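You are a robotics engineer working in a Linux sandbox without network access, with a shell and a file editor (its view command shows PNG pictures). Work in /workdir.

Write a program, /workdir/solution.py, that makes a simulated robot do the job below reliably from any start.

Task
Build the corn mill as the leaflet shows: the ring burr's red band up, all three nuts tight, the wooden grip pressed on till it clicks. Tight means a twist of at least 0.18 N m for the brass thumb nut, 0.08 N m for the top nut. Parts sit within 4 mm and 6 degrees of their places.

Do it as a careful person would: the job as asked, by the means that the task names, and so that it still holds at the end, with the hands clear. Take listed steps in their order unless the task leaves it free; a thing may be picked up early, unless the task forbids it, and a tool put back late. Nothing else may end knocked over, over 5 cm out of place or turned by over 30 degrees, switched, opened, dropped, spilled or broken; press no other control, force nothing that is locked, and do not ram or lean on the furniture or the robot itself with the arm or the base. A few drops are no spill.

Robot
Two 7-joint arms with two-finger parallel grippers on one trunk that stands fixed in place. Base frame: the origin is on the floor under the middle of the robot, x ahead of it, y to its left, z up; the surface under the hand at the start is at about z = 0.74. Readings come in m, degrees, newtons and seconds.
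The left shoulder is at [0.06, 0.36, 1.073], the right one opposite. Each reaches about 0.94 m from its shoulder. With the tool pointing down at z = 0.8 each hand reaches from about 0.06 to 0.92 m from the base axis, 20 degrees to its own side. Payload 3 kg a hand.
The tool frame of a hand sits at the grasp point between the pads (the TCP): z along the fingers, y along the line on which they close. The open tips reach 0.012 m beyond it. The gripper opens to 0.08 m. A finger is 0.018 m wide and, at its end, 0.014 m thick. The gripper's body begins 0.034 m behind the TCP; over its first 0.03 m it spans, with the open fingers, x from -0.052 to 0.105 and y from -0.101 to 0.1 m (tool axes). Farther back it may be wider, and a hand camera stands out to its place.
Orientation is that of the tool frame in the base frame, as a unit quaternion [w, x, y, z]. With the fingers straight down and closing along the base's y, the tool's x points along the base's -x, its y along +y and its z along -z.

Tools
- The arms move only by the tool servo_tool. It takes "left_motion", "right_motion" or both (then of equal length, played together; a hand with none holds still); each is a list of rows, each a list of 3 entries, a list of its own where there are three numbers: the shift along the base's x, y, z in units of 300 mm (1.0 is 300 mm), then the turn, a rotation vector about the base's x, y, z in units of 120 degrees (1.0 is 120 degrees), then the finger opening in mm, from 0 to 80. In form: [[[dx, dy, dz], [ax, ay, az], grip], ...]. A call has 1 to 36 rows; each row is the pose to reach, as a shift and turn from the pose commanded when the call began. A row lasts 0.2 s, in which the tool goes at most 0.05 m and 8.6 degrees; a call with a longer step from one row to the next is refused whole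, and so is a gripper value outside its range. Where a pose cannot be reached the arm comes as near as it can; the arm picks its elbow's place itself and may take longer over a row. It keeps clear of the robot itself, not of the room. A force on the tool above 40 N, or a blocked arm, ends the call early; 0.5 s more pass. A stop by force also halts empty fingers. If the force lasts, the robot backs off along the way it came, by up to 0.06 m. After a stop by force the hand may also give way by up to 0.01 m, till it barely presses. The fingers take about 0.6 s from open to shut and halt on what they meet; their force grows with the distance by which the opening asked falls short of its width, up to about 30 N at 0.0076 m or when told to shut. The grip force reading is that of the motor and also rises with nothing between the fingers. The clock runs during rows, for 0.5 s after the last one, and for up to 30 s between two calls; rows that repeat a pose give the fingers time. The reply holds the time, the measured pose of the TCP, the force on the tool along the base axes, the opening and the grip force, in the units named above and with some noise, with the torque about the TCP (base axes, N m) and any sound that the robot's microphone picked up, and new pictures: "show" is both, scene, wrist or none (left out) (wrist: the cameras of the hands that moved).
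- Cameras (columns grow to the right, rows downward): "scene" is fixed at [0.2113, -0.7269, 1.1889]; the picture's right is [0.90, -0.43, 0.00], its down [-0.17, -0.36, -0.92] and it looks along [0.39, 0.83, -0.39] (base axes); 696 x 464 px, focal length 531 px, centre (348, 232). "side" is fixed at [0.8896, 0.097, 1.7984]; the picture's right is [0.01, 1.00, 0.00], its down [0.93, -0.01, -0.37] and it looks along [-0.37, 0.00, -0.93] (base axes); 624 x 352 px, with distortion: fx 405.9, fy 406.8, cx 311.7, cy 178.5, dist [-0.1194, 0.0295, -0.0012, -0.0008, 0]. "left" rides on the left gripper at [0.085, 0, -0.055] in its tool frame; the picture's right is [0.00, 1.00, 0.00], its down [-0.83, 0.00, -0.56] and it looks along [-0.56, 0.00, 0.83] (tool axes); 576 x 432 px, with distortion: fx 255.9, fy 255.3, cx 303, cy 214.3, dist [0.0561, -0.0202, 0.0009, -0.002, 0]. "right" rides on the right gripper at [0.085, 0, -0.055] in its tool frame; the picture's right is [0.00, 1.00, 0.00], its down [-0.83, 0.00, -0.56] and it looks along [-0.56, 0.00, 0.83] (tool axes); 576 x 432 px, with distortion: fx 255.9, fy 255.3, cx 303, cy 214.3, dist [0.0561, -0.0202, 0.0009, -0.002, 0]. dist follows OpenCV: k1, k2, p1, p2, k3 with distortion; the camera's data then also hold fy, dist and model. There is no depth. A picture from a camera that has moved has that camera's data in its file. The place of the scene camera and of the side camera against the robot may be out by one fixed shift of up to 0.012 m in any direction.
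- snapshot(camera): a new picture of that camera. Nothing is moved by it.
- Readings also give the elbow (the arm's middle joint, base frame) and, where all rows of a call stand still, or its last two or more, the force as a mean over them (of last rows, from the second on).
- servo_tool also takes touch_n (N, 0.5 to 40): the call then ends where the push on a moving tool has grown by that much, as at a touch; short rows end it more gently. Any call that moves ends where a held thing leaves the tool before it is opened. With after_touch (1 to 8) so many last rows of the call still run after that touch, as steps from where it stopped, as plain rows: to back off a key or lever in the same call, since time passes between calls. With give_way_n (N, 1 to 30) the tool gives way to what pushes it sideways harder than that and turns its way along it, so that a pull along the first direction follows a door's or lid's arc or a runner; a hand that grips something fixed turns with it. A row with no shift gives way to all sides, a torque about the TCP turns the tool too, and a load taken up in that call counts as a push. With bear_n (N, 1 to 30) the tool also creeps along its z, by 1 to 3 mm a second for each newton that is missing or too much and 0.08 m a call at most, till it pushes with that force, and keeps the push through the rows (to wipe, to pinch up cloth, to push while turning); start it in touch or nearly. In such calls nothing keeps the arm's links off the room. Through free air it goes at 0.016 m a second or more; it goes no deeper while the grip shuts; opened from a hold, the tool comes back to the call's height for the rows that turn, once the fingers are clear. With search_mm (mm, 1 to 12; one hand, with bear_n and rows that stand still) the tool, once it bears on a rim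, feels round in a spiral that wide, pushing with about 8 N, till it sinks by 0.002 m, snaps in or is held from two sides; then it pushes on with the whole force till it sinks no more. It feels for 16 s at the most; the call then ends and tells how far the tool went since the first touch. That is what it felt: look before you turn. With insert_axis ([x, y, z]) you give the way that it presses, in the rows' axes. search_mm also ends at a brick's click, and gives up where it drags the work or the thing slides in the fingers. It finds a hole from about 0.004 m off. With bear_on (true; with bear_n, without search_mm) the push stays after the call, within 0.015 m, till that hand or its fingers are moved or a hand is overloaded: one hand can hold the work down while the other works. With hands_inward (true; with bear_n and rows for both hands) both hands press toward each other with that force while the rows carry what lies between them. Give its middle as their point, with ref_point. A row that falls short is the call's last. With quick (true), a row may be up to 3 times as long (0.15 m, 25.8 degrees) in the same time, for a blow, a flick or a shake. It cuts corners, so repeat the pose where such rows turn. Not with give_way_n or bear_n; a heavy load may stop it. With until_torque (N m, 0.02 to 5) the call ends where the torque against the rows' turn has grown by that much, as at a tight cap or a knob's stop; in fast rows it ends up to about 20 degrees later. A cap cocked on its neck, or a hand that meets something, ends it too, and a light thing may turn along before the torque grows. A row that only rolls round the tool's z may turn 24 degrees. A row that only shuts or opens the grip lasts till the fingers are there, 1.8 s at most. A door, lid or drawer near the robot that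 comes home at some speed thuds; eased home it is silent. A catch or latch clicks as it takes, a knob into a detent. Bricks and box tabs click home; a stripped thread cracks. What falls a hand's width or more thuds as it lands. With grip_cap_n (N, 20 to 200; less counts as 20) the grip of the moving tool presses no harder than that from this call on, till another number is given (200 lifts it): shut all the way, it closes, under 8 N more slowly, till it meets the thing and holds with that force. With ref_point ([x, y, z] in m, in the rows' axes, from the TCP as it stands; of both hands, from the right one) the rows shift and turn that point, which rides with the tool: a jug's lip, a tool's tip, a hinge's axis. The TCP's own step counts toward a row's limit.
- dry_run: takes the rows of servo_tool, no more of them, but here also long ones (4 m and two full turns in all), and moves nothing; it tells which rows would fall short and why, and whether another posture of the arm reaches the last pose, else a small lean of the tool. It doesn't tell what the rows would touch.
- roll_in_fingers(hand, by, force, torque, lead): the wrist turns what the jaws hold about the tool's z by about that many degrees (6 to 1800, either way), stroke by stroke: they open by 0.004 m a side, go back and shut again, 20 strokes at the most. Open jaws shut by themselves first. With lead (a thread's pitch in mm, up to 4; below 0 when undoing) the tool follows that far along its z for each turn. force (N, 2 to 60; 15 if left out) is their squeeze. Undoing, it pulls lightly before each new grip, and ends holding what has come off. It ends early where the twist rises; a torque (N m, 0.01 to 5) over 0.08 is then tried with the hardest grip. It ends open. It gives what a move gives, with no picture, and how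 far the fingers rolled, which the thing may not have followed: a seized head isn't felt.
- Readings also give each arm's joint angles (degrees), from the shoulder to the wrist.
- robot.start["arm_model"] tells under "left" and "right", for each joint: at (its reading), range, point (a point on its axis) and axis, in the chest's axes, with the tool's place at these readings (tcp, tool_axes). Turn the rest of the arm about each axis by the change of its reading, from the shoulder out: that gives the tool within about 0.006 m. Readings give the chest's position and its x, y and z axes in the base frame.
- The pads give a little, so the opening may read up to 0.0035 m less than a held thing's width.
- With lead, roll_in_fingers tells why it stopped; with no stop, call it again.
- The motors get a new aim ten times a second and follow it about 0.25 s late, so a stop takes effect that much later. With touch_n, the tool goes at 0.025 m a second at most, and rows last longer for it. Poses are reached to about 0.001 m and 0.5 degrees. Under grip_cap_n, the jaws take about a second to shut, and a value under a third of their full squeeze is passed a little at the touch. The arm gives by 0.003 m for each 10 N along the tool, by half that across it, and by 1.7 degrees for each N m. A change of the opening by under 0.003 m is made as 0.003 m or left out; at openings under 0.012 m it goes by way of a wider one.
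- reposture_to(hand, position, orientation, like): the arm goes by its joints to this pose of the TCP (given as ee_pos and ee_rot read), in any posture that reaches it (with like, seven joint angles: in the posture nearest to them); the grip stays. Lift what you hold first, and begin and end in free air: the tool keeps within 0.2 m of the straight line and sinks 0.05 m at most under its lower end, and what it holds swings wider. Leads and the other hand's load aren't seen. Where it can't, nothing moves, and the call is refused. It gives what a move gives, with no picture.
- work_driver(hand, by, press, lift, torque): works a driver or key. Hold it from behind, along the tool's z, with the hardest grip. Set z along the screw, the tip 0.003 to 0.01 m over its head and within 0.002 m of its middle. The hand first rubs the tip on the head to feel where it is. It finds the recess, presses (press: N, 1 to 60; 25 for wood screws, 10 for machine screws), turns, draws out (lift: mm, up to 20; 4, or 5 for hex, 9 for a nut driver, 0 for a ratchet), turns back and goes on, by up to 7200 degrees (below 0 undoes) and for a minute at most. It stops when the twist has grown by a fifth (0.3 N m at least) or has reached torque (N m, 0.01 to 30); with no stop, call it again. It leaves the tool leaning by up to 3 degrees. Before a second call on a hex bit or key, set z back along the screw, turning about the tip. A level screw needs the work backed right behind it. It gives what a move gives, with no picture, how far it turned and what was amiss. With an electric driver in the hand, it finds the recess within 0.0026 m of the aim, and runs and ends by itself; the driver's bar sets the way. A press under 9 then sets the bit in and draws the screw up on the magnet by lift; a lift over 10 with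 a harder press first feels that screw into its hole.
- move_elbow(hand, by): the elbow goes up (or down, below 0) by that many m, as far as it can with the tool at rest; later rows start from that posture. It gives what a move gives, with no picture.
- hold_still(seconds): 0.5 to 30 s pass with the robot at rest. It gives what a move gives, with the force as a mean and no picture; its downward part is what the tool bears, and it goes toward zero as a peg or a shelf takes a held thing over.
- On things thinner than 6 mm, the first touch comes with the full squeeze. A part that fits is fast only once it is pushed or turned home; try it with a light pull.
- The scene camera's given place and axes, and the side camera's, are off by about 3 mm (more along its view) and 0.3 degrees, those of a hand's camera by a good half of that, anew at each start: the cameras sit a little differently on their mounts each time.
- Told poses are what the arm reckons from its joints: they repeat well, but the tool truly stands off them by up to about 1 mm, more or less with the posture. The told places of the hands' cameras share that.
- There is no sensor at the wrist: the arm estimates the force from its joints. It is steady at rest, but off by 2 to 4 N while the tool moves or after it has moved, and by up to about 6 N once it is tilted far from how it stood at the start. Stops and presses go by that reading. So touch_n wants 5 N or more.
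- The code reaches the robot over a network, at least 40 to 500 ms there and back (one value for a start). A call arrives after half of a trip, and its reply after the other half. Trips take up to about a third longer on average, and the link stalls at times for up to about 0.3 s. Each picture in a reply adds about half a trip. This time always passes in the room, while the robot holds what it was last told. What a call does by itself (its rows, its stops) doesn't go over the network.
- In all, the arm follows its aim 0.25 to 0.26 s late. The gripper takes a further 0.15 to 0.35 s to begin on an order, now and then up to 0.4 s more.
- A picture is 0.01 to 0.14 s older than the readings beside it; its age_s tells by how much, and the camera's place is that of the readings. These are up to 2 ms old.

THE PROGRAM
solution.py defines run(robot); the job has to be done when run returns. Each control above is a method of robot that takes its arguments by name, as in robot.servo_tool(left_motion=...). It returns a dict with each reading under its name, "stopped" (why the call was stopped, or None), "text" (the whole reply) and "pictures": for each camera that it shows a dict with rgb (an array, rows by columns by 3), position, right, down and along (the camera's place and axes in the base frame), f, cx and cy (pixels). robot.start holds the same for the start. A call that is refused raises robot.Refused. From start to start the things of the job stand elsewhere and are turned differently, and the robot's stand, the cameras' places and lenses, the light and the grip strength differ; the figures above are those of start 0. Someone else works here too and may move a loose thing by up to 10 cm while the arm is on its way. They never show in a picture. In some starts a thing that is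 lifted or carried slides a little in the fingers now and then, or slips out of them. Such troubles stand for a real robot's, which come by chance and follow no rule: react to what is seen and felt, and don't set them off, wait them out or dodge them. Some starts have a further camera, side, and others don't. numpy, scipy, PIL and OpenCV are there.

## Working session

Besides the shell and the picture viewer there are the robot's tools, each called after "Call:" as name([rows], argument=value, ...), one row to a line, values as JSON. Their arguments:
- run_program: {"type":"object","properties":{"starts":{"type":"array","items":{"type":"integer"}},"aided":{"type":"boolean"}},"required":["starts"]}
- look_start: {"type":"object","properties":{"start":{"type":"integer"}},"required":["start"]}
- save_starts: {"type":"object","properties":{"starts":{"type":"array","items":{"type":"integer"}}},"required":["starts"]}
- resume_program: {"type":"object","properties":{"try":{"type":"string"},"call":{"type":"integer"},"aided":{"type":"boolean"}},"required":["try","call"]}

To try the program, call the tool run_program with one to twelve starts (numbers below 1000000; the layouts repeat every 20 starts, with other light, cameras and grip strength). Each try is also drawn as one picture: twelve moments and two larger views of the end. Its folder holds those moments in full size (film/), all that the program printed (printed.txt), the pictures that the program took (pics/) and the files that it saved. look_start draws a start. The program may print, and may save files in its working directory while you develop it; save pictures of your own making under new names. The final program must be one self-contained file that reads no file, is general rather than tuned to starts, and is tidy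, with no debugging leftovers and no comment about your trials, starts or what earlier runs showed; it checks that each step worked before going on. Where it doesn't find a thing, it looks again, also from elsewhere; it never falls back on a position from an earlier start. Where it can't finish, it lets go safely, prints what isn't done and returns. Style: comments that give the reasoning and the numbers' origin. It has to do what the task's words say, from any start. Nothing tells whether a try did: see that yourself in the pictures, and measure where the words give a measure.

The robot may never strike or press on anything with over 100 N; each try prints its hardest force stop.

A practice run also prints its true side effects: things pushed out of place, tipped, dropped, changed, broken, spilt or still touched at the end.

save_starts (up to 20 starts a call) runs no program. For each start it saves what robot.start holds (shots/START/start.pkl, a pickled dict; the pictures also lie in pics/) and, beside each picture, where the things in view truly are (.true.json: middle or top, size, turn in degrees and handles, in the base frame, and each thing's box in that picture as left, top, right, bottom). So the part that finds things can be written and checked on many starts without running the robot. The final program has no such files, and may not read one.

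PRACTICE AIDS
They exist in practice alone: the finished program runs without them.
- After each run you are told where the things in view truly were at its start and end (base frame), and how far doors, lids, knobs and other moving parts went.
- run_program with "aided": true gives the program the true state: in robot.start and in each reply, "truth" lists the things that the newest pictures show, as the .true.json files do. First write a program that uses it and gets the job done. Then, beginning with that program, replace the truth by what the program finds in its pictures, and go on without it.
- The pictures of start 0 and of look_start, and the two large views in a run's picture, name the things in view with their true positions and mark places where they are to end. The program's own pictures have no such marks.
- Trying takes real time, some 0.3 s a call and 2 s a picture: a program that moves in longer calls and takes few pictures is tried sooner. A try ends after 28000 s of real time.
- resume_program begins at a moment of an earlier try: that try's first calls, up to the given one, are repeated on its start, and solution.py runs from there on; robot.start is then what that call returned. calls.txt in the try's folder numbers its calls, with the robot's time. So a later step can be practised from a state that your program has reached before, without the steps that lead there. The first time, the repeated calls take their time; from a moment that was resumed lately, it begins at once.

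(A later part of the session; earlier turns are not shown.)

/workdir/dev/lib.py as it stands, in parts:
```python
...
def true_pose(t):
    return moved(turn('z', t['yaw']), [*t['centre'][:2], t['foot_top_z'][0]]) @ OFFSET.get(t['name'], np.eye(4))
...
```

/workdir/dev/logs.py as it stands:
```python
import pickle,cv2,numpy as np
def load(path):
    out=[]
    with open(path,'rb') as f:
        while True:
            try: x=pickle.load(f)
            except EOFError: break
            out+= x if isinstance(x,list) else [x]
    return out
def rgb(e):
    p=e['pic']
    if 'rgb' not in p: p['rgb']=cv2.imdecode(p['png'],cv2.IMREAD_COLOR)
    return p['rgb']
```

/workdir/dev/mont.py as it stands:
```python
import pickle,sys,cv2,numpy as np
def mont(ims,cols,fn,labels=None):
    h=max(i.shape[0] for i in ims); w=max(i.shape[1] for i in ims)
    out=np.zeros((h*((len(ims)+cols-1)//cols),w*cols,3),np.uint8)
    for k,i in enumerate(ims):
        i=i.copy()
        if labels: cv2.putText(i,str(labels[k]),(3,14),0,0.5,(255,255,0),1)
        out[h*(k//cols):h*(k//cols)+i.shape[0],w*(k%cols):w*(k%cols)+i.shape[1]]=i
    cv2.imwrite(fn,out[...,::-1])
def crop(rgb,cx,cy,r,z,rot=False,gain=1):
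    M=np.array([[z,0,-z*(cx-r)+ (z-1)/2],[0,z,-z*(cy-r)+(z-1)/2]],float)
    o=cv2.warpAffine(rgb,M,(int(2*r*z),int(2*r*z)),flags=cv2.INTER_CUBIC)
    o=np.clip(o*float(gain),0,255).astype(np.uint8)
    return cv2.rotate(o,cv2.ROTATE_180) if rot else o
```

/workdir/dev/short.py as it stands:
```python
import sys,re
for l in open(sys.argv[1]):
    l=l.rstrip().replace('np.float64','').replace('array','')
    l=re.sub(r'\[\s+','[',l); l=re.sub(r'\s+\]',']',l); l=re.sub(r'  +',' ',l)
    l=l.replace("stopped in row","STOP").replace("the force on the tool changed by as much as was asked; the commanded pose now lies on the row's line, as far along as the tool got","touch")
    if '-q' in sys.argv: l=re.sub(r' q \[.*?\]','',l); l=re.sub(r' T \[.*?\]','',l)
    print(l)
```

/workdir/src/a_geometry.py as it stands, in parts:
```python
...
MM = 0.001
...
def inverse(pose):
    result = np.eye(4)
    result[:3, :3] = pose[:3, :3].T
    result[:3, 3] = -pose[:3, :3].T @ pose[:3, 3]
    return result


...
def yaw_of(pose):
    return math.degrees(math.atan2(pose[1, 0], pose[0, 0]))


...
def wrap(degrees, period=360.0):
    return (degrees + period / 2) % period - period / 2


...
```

```bash
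cd /workdir && grep -h "LOOK.* after \(ring\|cone\|copper\|bridge\|spacer\|crank\|spindle\)" runs/009*/notes.txt | awk '{$1="";$2="";$3="";print}' | sed -E 's/\[0\.[0-9]+, -?0\.[0-9]+, 0\.[0-9]+\]//; s/ +/ /g' | sort | grep -v spindle | cut -c1-90 | head -80; python - <<'E'
import pickle,sys
sys.path.insert(0,'dev')
from lib import *
LAY=pickle.load(open('dev/layouts.pkl','rb'))
for s in range(20):
    T={n:true_pose(dict(name=n,centre=c,yaw=y,foot_top_z=[.74])) for n,c,z,y in LAY[s]}
    B=T['mill body']; r=inverse(B)@T['peg block']
    print(s,'body',B[:2,3],round(yaw_of(B)),'block in body',(r[:2,3]/MM).round(),round(wrap(yaw_of(r),90)))
E
```

```text
 bridge in body [ -0. 0.6 138. ] yaw 0 tilt 0 [0.878, 0.89]
 bridge in body [ -0.2 0.5 138. ] yaw -0 tilt 0 [0.878, 0.89]
 bridge in body [ -0.4 0.5 138. ] yaw -180 tilt 0 [0.878, 0.89]
 bridge in body [ -0.6 -0.5 138. ] yaw 0 tilt 0 [0.878, 0.89]
 bridge in body [ -0.8 0.5 138. ] yaw 1 tilt 0 [0.878, 0.89]
 bridge in body [ 0.2 -0.9 138. ] yaw 0 tilt 0 [0.878, 0.89]
 bridge in body [ 0.8 0.6 138. ] yaw 180 tilt 0 [0.878, 0.89]
 bridge in body [ 1.1 3.6 144. ] yaw -1 tilt 7 [0.884, 0.915]
 cone burr in body [ 0.1 -0.4 68. ] yaw -120 tilt 0 [0.808, 0.837]
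 cone burr in body [ 0.1 2.5 68. ] yaw -30 tilt 1 [0.808, 0.838]
 cone burr in body [ 0.2 0.5 68. ] yaw 49 tilt 0 [0.808, 0.837]
 cone burr in body [ 0.4 -0.5 68. ] yaw 121 tilt 0 [0.808, 0.837]
 cone burr in body [ 0.9 0.3 69. ] yaw 147 tilt 0 [0.809, 0.838]
 cone burr in body [-0.2 0.5 68. ] yaw -60 tilt 0 [0.808, 0.837]
 cone burr in body [-0.3 -0.4 68. ] yaw 73 tilt 0 [0.808, 0.837]
 cone burr in body [-0.3 1.5 68. ] yaw 178 tilt 0 [0.808, 0.837]
 cone burr in body [-0.4 0.5 68. ] yaw 112 tilt 0 [0.808, 0.837]
 cone burr in body [-0.5 0.3 69. ] yaw -150 tilt 0 [0.809, 0.838]
 copper hopper in body [ 0.1 -0.4 87. ] yaw 161 tilt 0 [0.827, 0.878]
 copper hopper in body [ 0.4 -0.5 87. ] yaw 124 tilt 0 [0.827, 0.878]
 copper hopper in body [ 0.7 -0.3 87. ] yaw -177 tilt 0 [0.827, 0.878]
 copper hopper in body [ 0.7 1. 87. ] yaw -11 tilt 0 [0.827, 0.878]
 copper hopper in body [ 0.8 -0.4 87. ] yaw 132 tilt 0 [0.827, 0.878]
 copper hopper in body [ 1.2 0.6 87. ] yaw 64 tilt 0 [0.827, 0.878]
 copper hopper in body [-0. 6.5 95. ] yaw 146 tilt 6 [0.835, 0.9]
 copper hopper in body [-0.1 0.1 87. ] yaw 59 tilt 0 [0.827, 0.878]
 copper hopper in body [-0.2 -0.5 87. ] yaw -11 tilt 0 [0.827, 0.878]
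 copper hopper in body [-1.4 -0.5 87. ] yaw 131 tilt 0 [0.827, 0.878]
 crank in body [ 1.6 1.2 157. ] yaw 0 tilt 9 [0.897, 0.935]
 crank in body [ 1.8 0.6 157. ] yaw 0 tilt 9 [0.897, 0.935]
 crank in body [ 1.9 -0.4 158. ] yaw -0 tilt 9 [0.898, 0.935]
 crank in body [ 1.9 0.3 157. ] yaw -1 tilt 10 [0.897, 0.936]
 crank in body [ 2.2 0.1 157. ] yaw 0 tilt 9 [0.897, 0.935]
 crank in body [ 2.3 2.6 165. ] yaw -4 tilt 14 [0.905, 0.951]
 ring burr in body [ 0.1 4.5 70. ] yaw 1 tilt 18 [0.81, 0.854]
 ring burr in body [ 0.2 0.5 67. ] yaw 30 tilt 0 [0.807, 0.835]
 ring burr in body [ 0.9 0.3 67. ] yaw -75 tilt 0 [0.807, 0.835]
 ring burr in body [-0.2 -0.5 67. ] yaw 75 tilt 0 [0.807, 0.835]
 ring burr in body [-0.2 0.5 67. ] yaw -60 tilt 0 [0.807, 0.835]
 ring burr in body [-0.3 -0.4 67. ] yaw -165 tilt 0 [0.807, 0.835]
 ring burr in body [-0.4 0.5 67. ] yaw -180 tilt 0 [0.807, 0.835]
 ring burr in body [-0.5 0.3 67. ] yaw 120 tilt 0 [0.807, 0.835]
 ring burr in body [-0.6 0.5 67. ] yaw 75 tilt 0 [0.807, 0.835]
 ring burr in body [-0.9 -0.5 67. ] yaw -89 tilt 0 [0.807, 0.835]
 spacer in body [ -0. 0.6 150. ] yaw 29 tilt 0 [0.89, 0.91]
 spacer in body [ -0.2 -0.5 150. ] yaw 157 tilt 0 [0.89, 0.91]
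 spacer in body [ -0.2 0.5 150. ] yaw -179 tilt 0 [0.89, 0.91]
 spacer in body [ -0.7 -0.7 150. ] yaw -106 tilt 0 [0.89, 0.91]
 spacer in body [ -0.8 -0.5 150. ] yaw 51 tilt 0 [0.89, 0.91]
 spacer in body [ -1.4 0.5 150. ] yaw -16 tilt 0 [0.89, 0.91]
 spacer in body [ 0.4 -0.5 150. ] yaw -107 tilt 0 [0.89, 0.91]
 spacer in body [ 1.2 0.6 164. ] yaw -70 tilt 2 [0.904, 0.925]
0 body [0.55 0.09] 174 block in body [ -64. -224.] 10
1 body [0.48 0.01] -91 block in body [-212.    2.] 1
2 body [ 0.43 -0.01] -91 block in body [-147.   65.] -6
3 body [ 0.53 -0.12] 84 block in body [ 233. -114.] 24
4 body [0.48 0.06] -95 block in body [-158.   45.] 10
5 body [0.43 0.09] -84 block in body [-176.   56.] 28
6 body [ 0.44 -0.06] -88 block in body [-185.   50.] 9
7 body [0.49 0.09] 1 block in body [-30. 126.] -7
8 body [ 0.44 -0.03] -90 block in body [-172.   97.] 13
9 body [0.47 0.02] 177 block in body [  60. -190.] 24
10 body [ 0.4  -0.03] 116 block in body [ 119. -187.] -12
11 body [ 0.51 -0.06] -103 block in body [-181. -108.] -6
12 body [ 0.52 -0.04] -91 block in body [-189.   55.] 20
13 body [ 0.55 -0.04] -108 block in body [-229.   64.] -5
14 body [0.45 0.03] -90 block in body [-152.   40.] 20
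15 body [0.55 0.07] -93 block in body [-146.  -54.] -9
16 body [0.44 0.02] -90 block in body [-178.   59.] 21
17 body [0.55 0.02] -92 block in body [-165. -106.] 11
18 body [0.53 0.12] -2 block in body [-106.  170.] -32
19 body [0.47 0.08] -76 block in body [-117.  189.] -4
```

```bash
cd /workdir && f=$(grep -l "tilt 18" runs/009*/notes.txt); echo $f; python dev/short.py $f -q | cut -c1-220 | sed -n '/===== cone/,/===== copper/p' | grep -v "repos\|route" | tail -42
```

```text
runs/009_start135/notes.txt runs/009_start178/notes.txt
 LOOK 28 entry cone burr [0.552, 0.068, 0.952] in body [-0.2 0.5 197.] yaw -60 tilt 2 [0.937, 0.968]
#93 servo left {'touch_n': 6} t 116.8 (3.8) p [0.5526 0.0682 0.95] F [1. 0.6 1.8] w 19.1 28.2 ['stops so far: 1, the hardest at 40 N']
 short by 0.4
#94 servo left {'touch_n': 6} t 120.7 (6.2) p [0.5533 0.0686 0.8663] F [-0.7 -0.5 1.] w 19.1 27.6 ['stops so far: 1, the hardest at 40 N']
 LOOK 29 entered cone burr [0.552, 0.069, 0.849] in body [-1.2 0.5 94.] yaw -60 tilt 2 [0.834, 0.865]
#96 servo left {'touch_n': 6} t 122.4 (2.5) p [0.5528 0.0677 0.8527] F [0.1 0.5 2.9] w 19.1 27.4 ['stops so far: 1, the hardest at 40 N']
 short by 0.1
 LOOK 30 placed cone burr [0.551, 0.068, 0.836] in body [-0.2 -0.5 81.] yaw -60 tilt 2 [0.821, 0.851]
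#98 servo left t 123.8 (1.4) p [0.5528 0.0677 0.8528] F [0. 0.4 3.9] w 30.2 0.0 ['stops so far: 1, the hardest at 40 N']
#99 servo left t 125.8 (1.5) p [0.5529 0.0676 0.9549] F [-1.8 -1.4 2.3] w 30.2 0.0 ['stops so far: 1, the hardest at 40 N']
 LOOK 31 after cone burr [0.552, 0.068, 0.822] in body [-0.2 0.5 68.] yaw -60 tilt 0 [0.808, 0.837]
 LOOK 31 after mill body [0.529, 0.069, 0.82] in body [0. 0. 0.] yaw -0 tilt 0 [0.74, 0.901]
 LOOK 31 after spindle [0.552, 0.068, 0.862] in body [-0.2 0.5 50.] yaw 1 tilt 0 [0.79, 0.933]
===== ring burr call 100
PLAN ring burr 10.0s ((12.4), 'left', 0, 15, ([-21., 42., 37., 113., 52., 23., 62.]), 90, ([22., 37., 3., 78., 14., 107., 22.]))
#101 servo left t 134.3 (3.4) p [0.5528 0.0677 0.9549] F [-1.8 -1.4 2.4] w 68.1 0.0 ['stops so far: 1, the hardest at 40 N']
 LOOK 32 hover ring burr [0.674, 0.159, 0.754] in body [-97.5 117.6 0.] yaw -178 tilt 0 [0.74, 0.768]
#105 servo left t 139.3 (0.6) p [0.674 0.1579 0.7957] F [0.5 0.1 4.2] w 68.1 0.0 ['stops so far: 1, the hardest at 40 N']
 LOOK 33 near ring burr [0.674, 0.159, 0.754] in body [-97.5 117.6 0.] yaw -178 tilt 0 [0.74, 0.768]
#107 servo left {'touch_n': 8} t 141.2 (0.9) p [0.6741 0.16 0.7678] F [-0.1 -1.8 3.5] w 68.1 0.1 ['stops so far: 1, the hardest at 40 N']
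#108 servo left t 141.9 (0.6) p [0.6738 0.1584 0.7678] F [-0.5 -1.3 4.] w 68.1 0.1 ['stops so far: 1, the hardest at 40 N']
#109 servo left t 143.8 (1.8) p [0.6737 0.1585 0.7677] F [-0.9 -1.3 3.8] w 53.4 27.7 ['stops so far: 1, the hardest at 40 N']
#110 servo left t 145.2 (1.3) p [0.6743 0.1593 0.8177] F [-0.4 -1.8 0.3] w 53.4 27.8 ['stops so far: 1, the hardest at 40 N']
 LOOK 34 lifted ring burr [0.674, 0.159, 0.804] in body [-97.5 117.6 50.] yaw -178 tilt 0 [0.79, 0.818]
#114 servo left t 150.2 (1.2) p [0.5514 0.0687 0.9859] F [-2. -0.6 1.6] w 53.4 27.6 ['stops so far: 1, the hardest at 40 N']
 LOOK 35 over ring burr [0.551, 0.069, 0.972] in body [-1.2 -0.5 218.] yaw 75 tilt 0 [0.958, 0.986]
#116 servo left t 151.0 (1.1) p [0.5515 0.0675 0.9669] F [-1. -0.2 1.8] w 53.4 28.1 ['stops so far: 1, the hardest at 40 N']
#117 servo left t 151.8 (0.7) p [0.5512 0.0676 0.9668] F [0.5 -0.4 0.8] w 53.4 28.6 ['stops so far: 1, the hardest at 40 N']
 LOOK 36 entry ring burr [0.551, 0.068, 0.953] in body [-0.2 -0.5 199.] yaw 75 tilt 0 [0.939, 0.967]
#119 servo left {'touch_n': 6} t 153.8 (1.7) p [0.5513 0.0681 0.9472] F [1.6 -0.6 3.3] w 53.4 28.0 ['stops so far: 1, the hardest at 40 N']
 short by 0.2
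#120 servo left {'touch_n': 6} t 158.0 (5.3) p [0.5517 0.0677 0.8567] F [-0.8 -0.5 -0.4] w 53.4 28.2 ['stops so far: 1, the hardest at 40 N']
 LOOK 37 entered ring burr [0.552, 0.068, 0.843] in body [-0.2 0.5 89.] yaw 75 tilt 0 [0.829, 0.857]
#122 servo left {'touch_n': 6} t 159.7 (1.3) p [0.5512 0.0677 0.8436] F [-1.1 -1.2 0.5] w 53.4 27.9 ['stops so far: 1, the hardest at 40 N']
 short by 0.6
 LOOK 38 placed ring burr [0.551, 0.068, 0.83] in body [-0.2 -0.5 76.] yaw 75 tilt 0 [0.816, 0.844]
#124 servo left t 161.4 (1.0) p [0.5512 0.0678 0.8437] F [-1. -0.8 2.6] w 62.3 0.0 ['stops so far: 1, the hardest at 40 N']
#125 servo left t 163.6 (1.3) p [0.5518 0.0682 0.9555] F [-1.8 -2.2 2.6] w 62.3 0.2 ['stops so far: 1, the hardest at 40 N']
 LOOK 39 after ring burr [0.551, 0.068, 0.821] in body [-0.2 -0.5 67.] yaw 75 tilt 0 [0.807, 0.835]
 LOOK 39 after mill body [0.529, 0.069, 0.82] in body [0. 0. 0.] yaw -0 tilt 0 [0.74, 0.901]
 LOOK 39 after spindle [0.552, 0.068, 0.862] in body [-0.2 0.5 50.] yaw 1 tilt 0 [0.79, 0.933]
===== copper hopper call 126
```

```bash
cd /workdir && f=runs/009_start178/notes.txt; python dev/short.py $f -q | cut -c1-200 | sed -n '/===== ring/,/===== copper/p' | grep -v "route" | sed "s/'stops so far.*N'//" | tail -28; grep -h "^PLAN \(ring\|cone\)" runs/009*/notes.txt | cut -c1-70;  python dev/short.py $f -q | cut -c1-200 | sed -n '1,/===== spindle/p' | tail -22
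```

```text
#117 servo left t 214.9 (1.8) p [0.6568 0.2916 0.7679] F [-0.6 0.7 -0.9] w 53.7 29.1 []
#118 servo left t 216.5 (1.6) p [0.6566 0.2921 0.8176] F [-1.4 0.1 -4.2] w 53.7 28.9 []
 LOOK 35 lifted ring burr [0.657, 0.292, 0.804] in body [122. 179.9 50.] yaw 126 tilt 1 [0.79, 0.818]
#120 repos left t 219.2 (2.0) p [0.6574 0.293 1.047] F [-1. 0.3 -5.7] w 53.7 29.1 []
#121 repos left t 222.1 (2.6) p [0.5291 0.1167 0.9865] F [-0.2 1.9 -2.8] w 53.7 28.8 []
#122 servo left t 223.1 (0.9) p [0.5283 0.116 0.9856] F [-0.7 1.8 -2.] w 53.7 28.9 []
 LOOK 36 over ring burr [0.528, 0.116, 0.972] in body [-0.8 -0.5 217.] yaw 0 tilt 0 [0.957, 0.986]
#124 servo left t 224.6 (0.9) p [0.5288 0.117 0.9677] F [-0.4 0.6 -0.2] w 53.7 29.0 []
#125 servo left t 225.6 (0.9) p [0.529 0.1164 0.9667] F [-0.3 1.5 -0.7] w 53.7 28.9 []
 LOOK 37 entry ring burr [0.529, 0.116, 0.952] in body [0.2 -0.5 198.] yaw 1 tilt 0 [0.938, 0.966]
#127 servo left {'touch_n': 6} t 228.2 (1.9) p [0.5292 0.1167 0.9465] F [0.2 2.2 -0.4] w 53.7 28.9 []
 short by -0.5
#128 servo left {'touch_n': 6} t 232.6 (3.7) p [0.5286 0.1162 0.8571] F [0.4 0.9 -0.4] w 53.7 29.1 []
 LOOK 38 entered ring burr [0.528, 0.116, 0.843] in body [-0.8 -0.5 89.] yaw 1 tilt 0 [0.829, 0.857]
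#130 servo left {'touch_n': 6} t 234.8 (1.6) p [0.529 0.1164 0.8525] F [1.1 1.2 -1.2] w 53.7 29.3 [, "STOP 4 (left hand): touch"]
 short by 9.5
 LOOK 39 stuck ring burr [0.529, 0.116, 0.838] in body [0.2 -0.5 83.] yaw 1 tilt 3 [0.823, 0.854]
#132 servo left {'bear_n': 9, 'search_mm': 4, 'insert_axis': [0, 0, -1]} t 239.3 (6.8) p [0.5288 0.122 0.8449] F [-0.2 0.8 2.3] w 53.7 28.8 ['the left tool went since the first touch: [-0.0005, 0.0051
 after search short by 1.9
#133 servo left {'touch_n': 6} t 240.3 (1.5) p [0.5288 0.1219 0.8449] F [-0.7 1.2 4.6] w 53.7 29.2 []
 short by 1.9
 LOOK 40 placed ring burr [0.529, 0.121, 0.832] in body [0.1 4.5 70.] yaw 1 tilt 18 [0.81, 0.854]
#135 servo left t 243.2 (2.8) p [0.5288 0.1219 0.8449] F [0.1 0.5 1.8] w 61.7 0.0 []
#136 servo left t 245.7 (1.6) p [0.5286 0.1219 0.9525] F [-0.1 -0.2 0.9] w 61.7 0.0 []
 LOOK 41 after ring burr [0.529, 0.121, 0.832] in body [0.1 4.5 70.] yaw 1 tilt 18 [0.81, 0.854]
 LOOK 41 after mill body [0.528, 0.097, 0.82] in body [0.3 3. 0.] yaw -1 tilt 0 [0.74, 0.901]
 LOOK 41 after spindle [0.529, 0.119, 0.862] in body [0.1 2.5 50.] yaw -118 tilt 0 [0.79, 0.933]
===== copper hopper call 137
PLAN cone burr 17.8s (np.float64(4.5), 'left', 11, 345, array([-23.,  
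PLAN ring burr 16.9s (np.float64(6.5), 'left', 0, 270, array([ -5.,  3
PLAN cone burr 10.1s (np.float64(7.4), 'left', 10, 15, array([ 54.,  5
PLAN ring burr 12.9s (np.float64(6.8), 'right', 0, 75, array([  61.,  
PLAN cone burr 12.2s (np.float64(4.9), 'right', 11, 300, array([ 66., 
PLAN ring burr 6.5s (np.float64(6.6), 'right', 0, 165, array([33., 57.
PLAN cone burr 15.3s (np.float64(4.5), 'left', 11, 210, array([ -5.,  
PLAN ring burr 9.4s (np.float64(6.5), 'left', 0, 180, array([-20.,  39
PLAN cone burr 16.5s (np.float64(4.6), 'left', 11, 165, array([-23.,  
PLAN ring burr 10.0s (np.float64(12.4), 'left', 0, 15, array([-21.,  4
PLAN cone burr 10.7s (np.float64(4.5), 'left', 11, 135, array([-1., 51
PLAN ring burr 8.1s (np.float64(6.5), 'left', 0, 195, array([ 21.,  49
PLAN cone burr 20.5s (np.float64(5.2), 'left', 11, 45, array([-12.,  2
PLAN ring burr 13.0s (np.float64(6.5), 'left', 0, 60, array([-9., 46.,
PLAN cone burr 7.9s (np.float64(4.6), 'left', 11, 270, array([-11.,  2
PLAN ring burr 13.0s (np.float64(6.7), 'left', 0, 150, array([ 49.,  3
PLAN cone burr 7.7s (np.float64(4.7), 'left', 11, 300, array([ -4.,  2
PLAN ring burr 14.0s (np.float64(6.6), 'left', 0, 270, array([-4., 52.
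PLAN cone burr 21.7s (np.float64(4.5), 'left', 11, 240, array([ -6.,  
PLAN ring burr 13.7s (np.float64(6.5), 'left', 0, 330, array([-11.,  2
 LOOK 9 front meal drawer [0.524, -0.011, 0.778] in body [-0.3 -160.6 20.] yaw 0 tilt 1 [0.76, 0.797]
#34 servo left {'touch_n': 6} t 57.8 (1.9) p [0.524 -0.0201 0.7816] F [0.1 0.2 0.5] w 55.6 28.8 ["STOP 2 (left hand): touch"]
 LOOK 10 front meal drawer [0.525, -0.012, 0.778] in body [0.7 -161.5 19.] yaw 0 tilt 1 [0.759, 0.796]
#36 servo left {'touch_n': 6} t 59.9 (2.9) p [0.5241 -0.0141 0.7818] F [0. -0.7 -0.1] w 55.6 29.7 ["STOP 4 (left hand): touch"]
 LOOK 11 in meal drawer [0.524, -0.006, 0.778] in body [-0.5 -155.6 19.] yaw 0 tilt 0 [0.759, 0.796]
#38 servo left {'touch_n': 6} t 62.2 (3.4) p [0.524 -0.0134 0.7812] F [-0.2 -1.1 -0.5] w 55.6 28.6 ["STOP 5 (left hand): touch"]
 LOOK 12 in meal drawer [0.524, -0.005, 0.777] in body [-0.5 -154.6 19.] yaw 0 tilt 0 [0.759, 0.796]
#40 servo left t 64.4 (2.1) p [0.5241 -0.0135 0.7813] F [-0.2 -1. 0.1] w 65.7 0.1
#41 servo left t 65.8 (1.3) p [0.524 -0.0132 0.8156] F [0.3 0.2 0.8] w 65.7 0.1
 LOOK 13 released meal drawer [0.525, -0.005, 0.775] in body [-0.1 -154.5 13.] yaw -1 tilt 6 [0.753, 0.796]
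#43 servo left t 67.7 (1.5) p [0.5233 -0.0306 0.8095] F [-0.4 1. 1.7] w 29.6 0.1
#44 servo left t 68.9 (0.9) p [0.5232 -0.0306 0.8095] F [-0.5 0.9 1.7] w 29.6 0.2
#45 servo left {'touch_n': 8} t 70.3 (2.0) p [0.5234 -0.0303 0.8039] F [-0.2 0.6 1.7] w 29.6 0.1 ["STOP 2 (left hand): touch"]
#46 servo left {'touch_n': 8} t 71.7 (2.6) p [0.5238 -0.0287 0.8037] F [-1.7 0.2 0.6] w 29.6 0.0 ["STOP 3 (left hand): touch"]
 LOOK 14 pushing meal drawer [0.525, -0.005, 0.774] in body [-0.1 -154.5 13.] yaw -1 tilt 5 [0.753, 0.796]
#48 servo left {'touch_n': 6} t 74.0 (2.7) p [0.5239 -0.0275 0.8034] F [-1.6 0.8 1.4] w 29.6 0.1 ["STOP 5 (left hand): touch"]
 LOOK 15 pushed meal drawer [0.525, -0.005, 0.774] in body [-0.1 -154.5 13.] yaw -1 tilt 5 [0.753, 0.795]
#50 servo left t 76.6 (3.2) p [0.5259 -0.0021 0.7971] F [-0.6 0.1 2.5] w 29.6 0.3 ['stops so far: 1, the hardest at 43 N', 'STOP 6 (left hand): the force on the tool passed its limit at 43 N (the read
#51 servo left t 78.0 (1.5) p [0.5247 0.0117 0.8498] F [0.3 0.4 -0.1] w 29.6 0.1 ['stops so far: 1, the hardest at 43 N']
 LOOK 16 after meal drawer [0.527, -0.006, 0.77] in body [1.9 -155.5 -6.] yaw -1 tilt 16 [0.734, 0.805]
 LOOK 16 after mill body [0.528, 0.097, 0.82] in body [-0.1 3. 0.] yaw 0 tilt 0 [0.74, 0.901]
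===== spindle call 52
```

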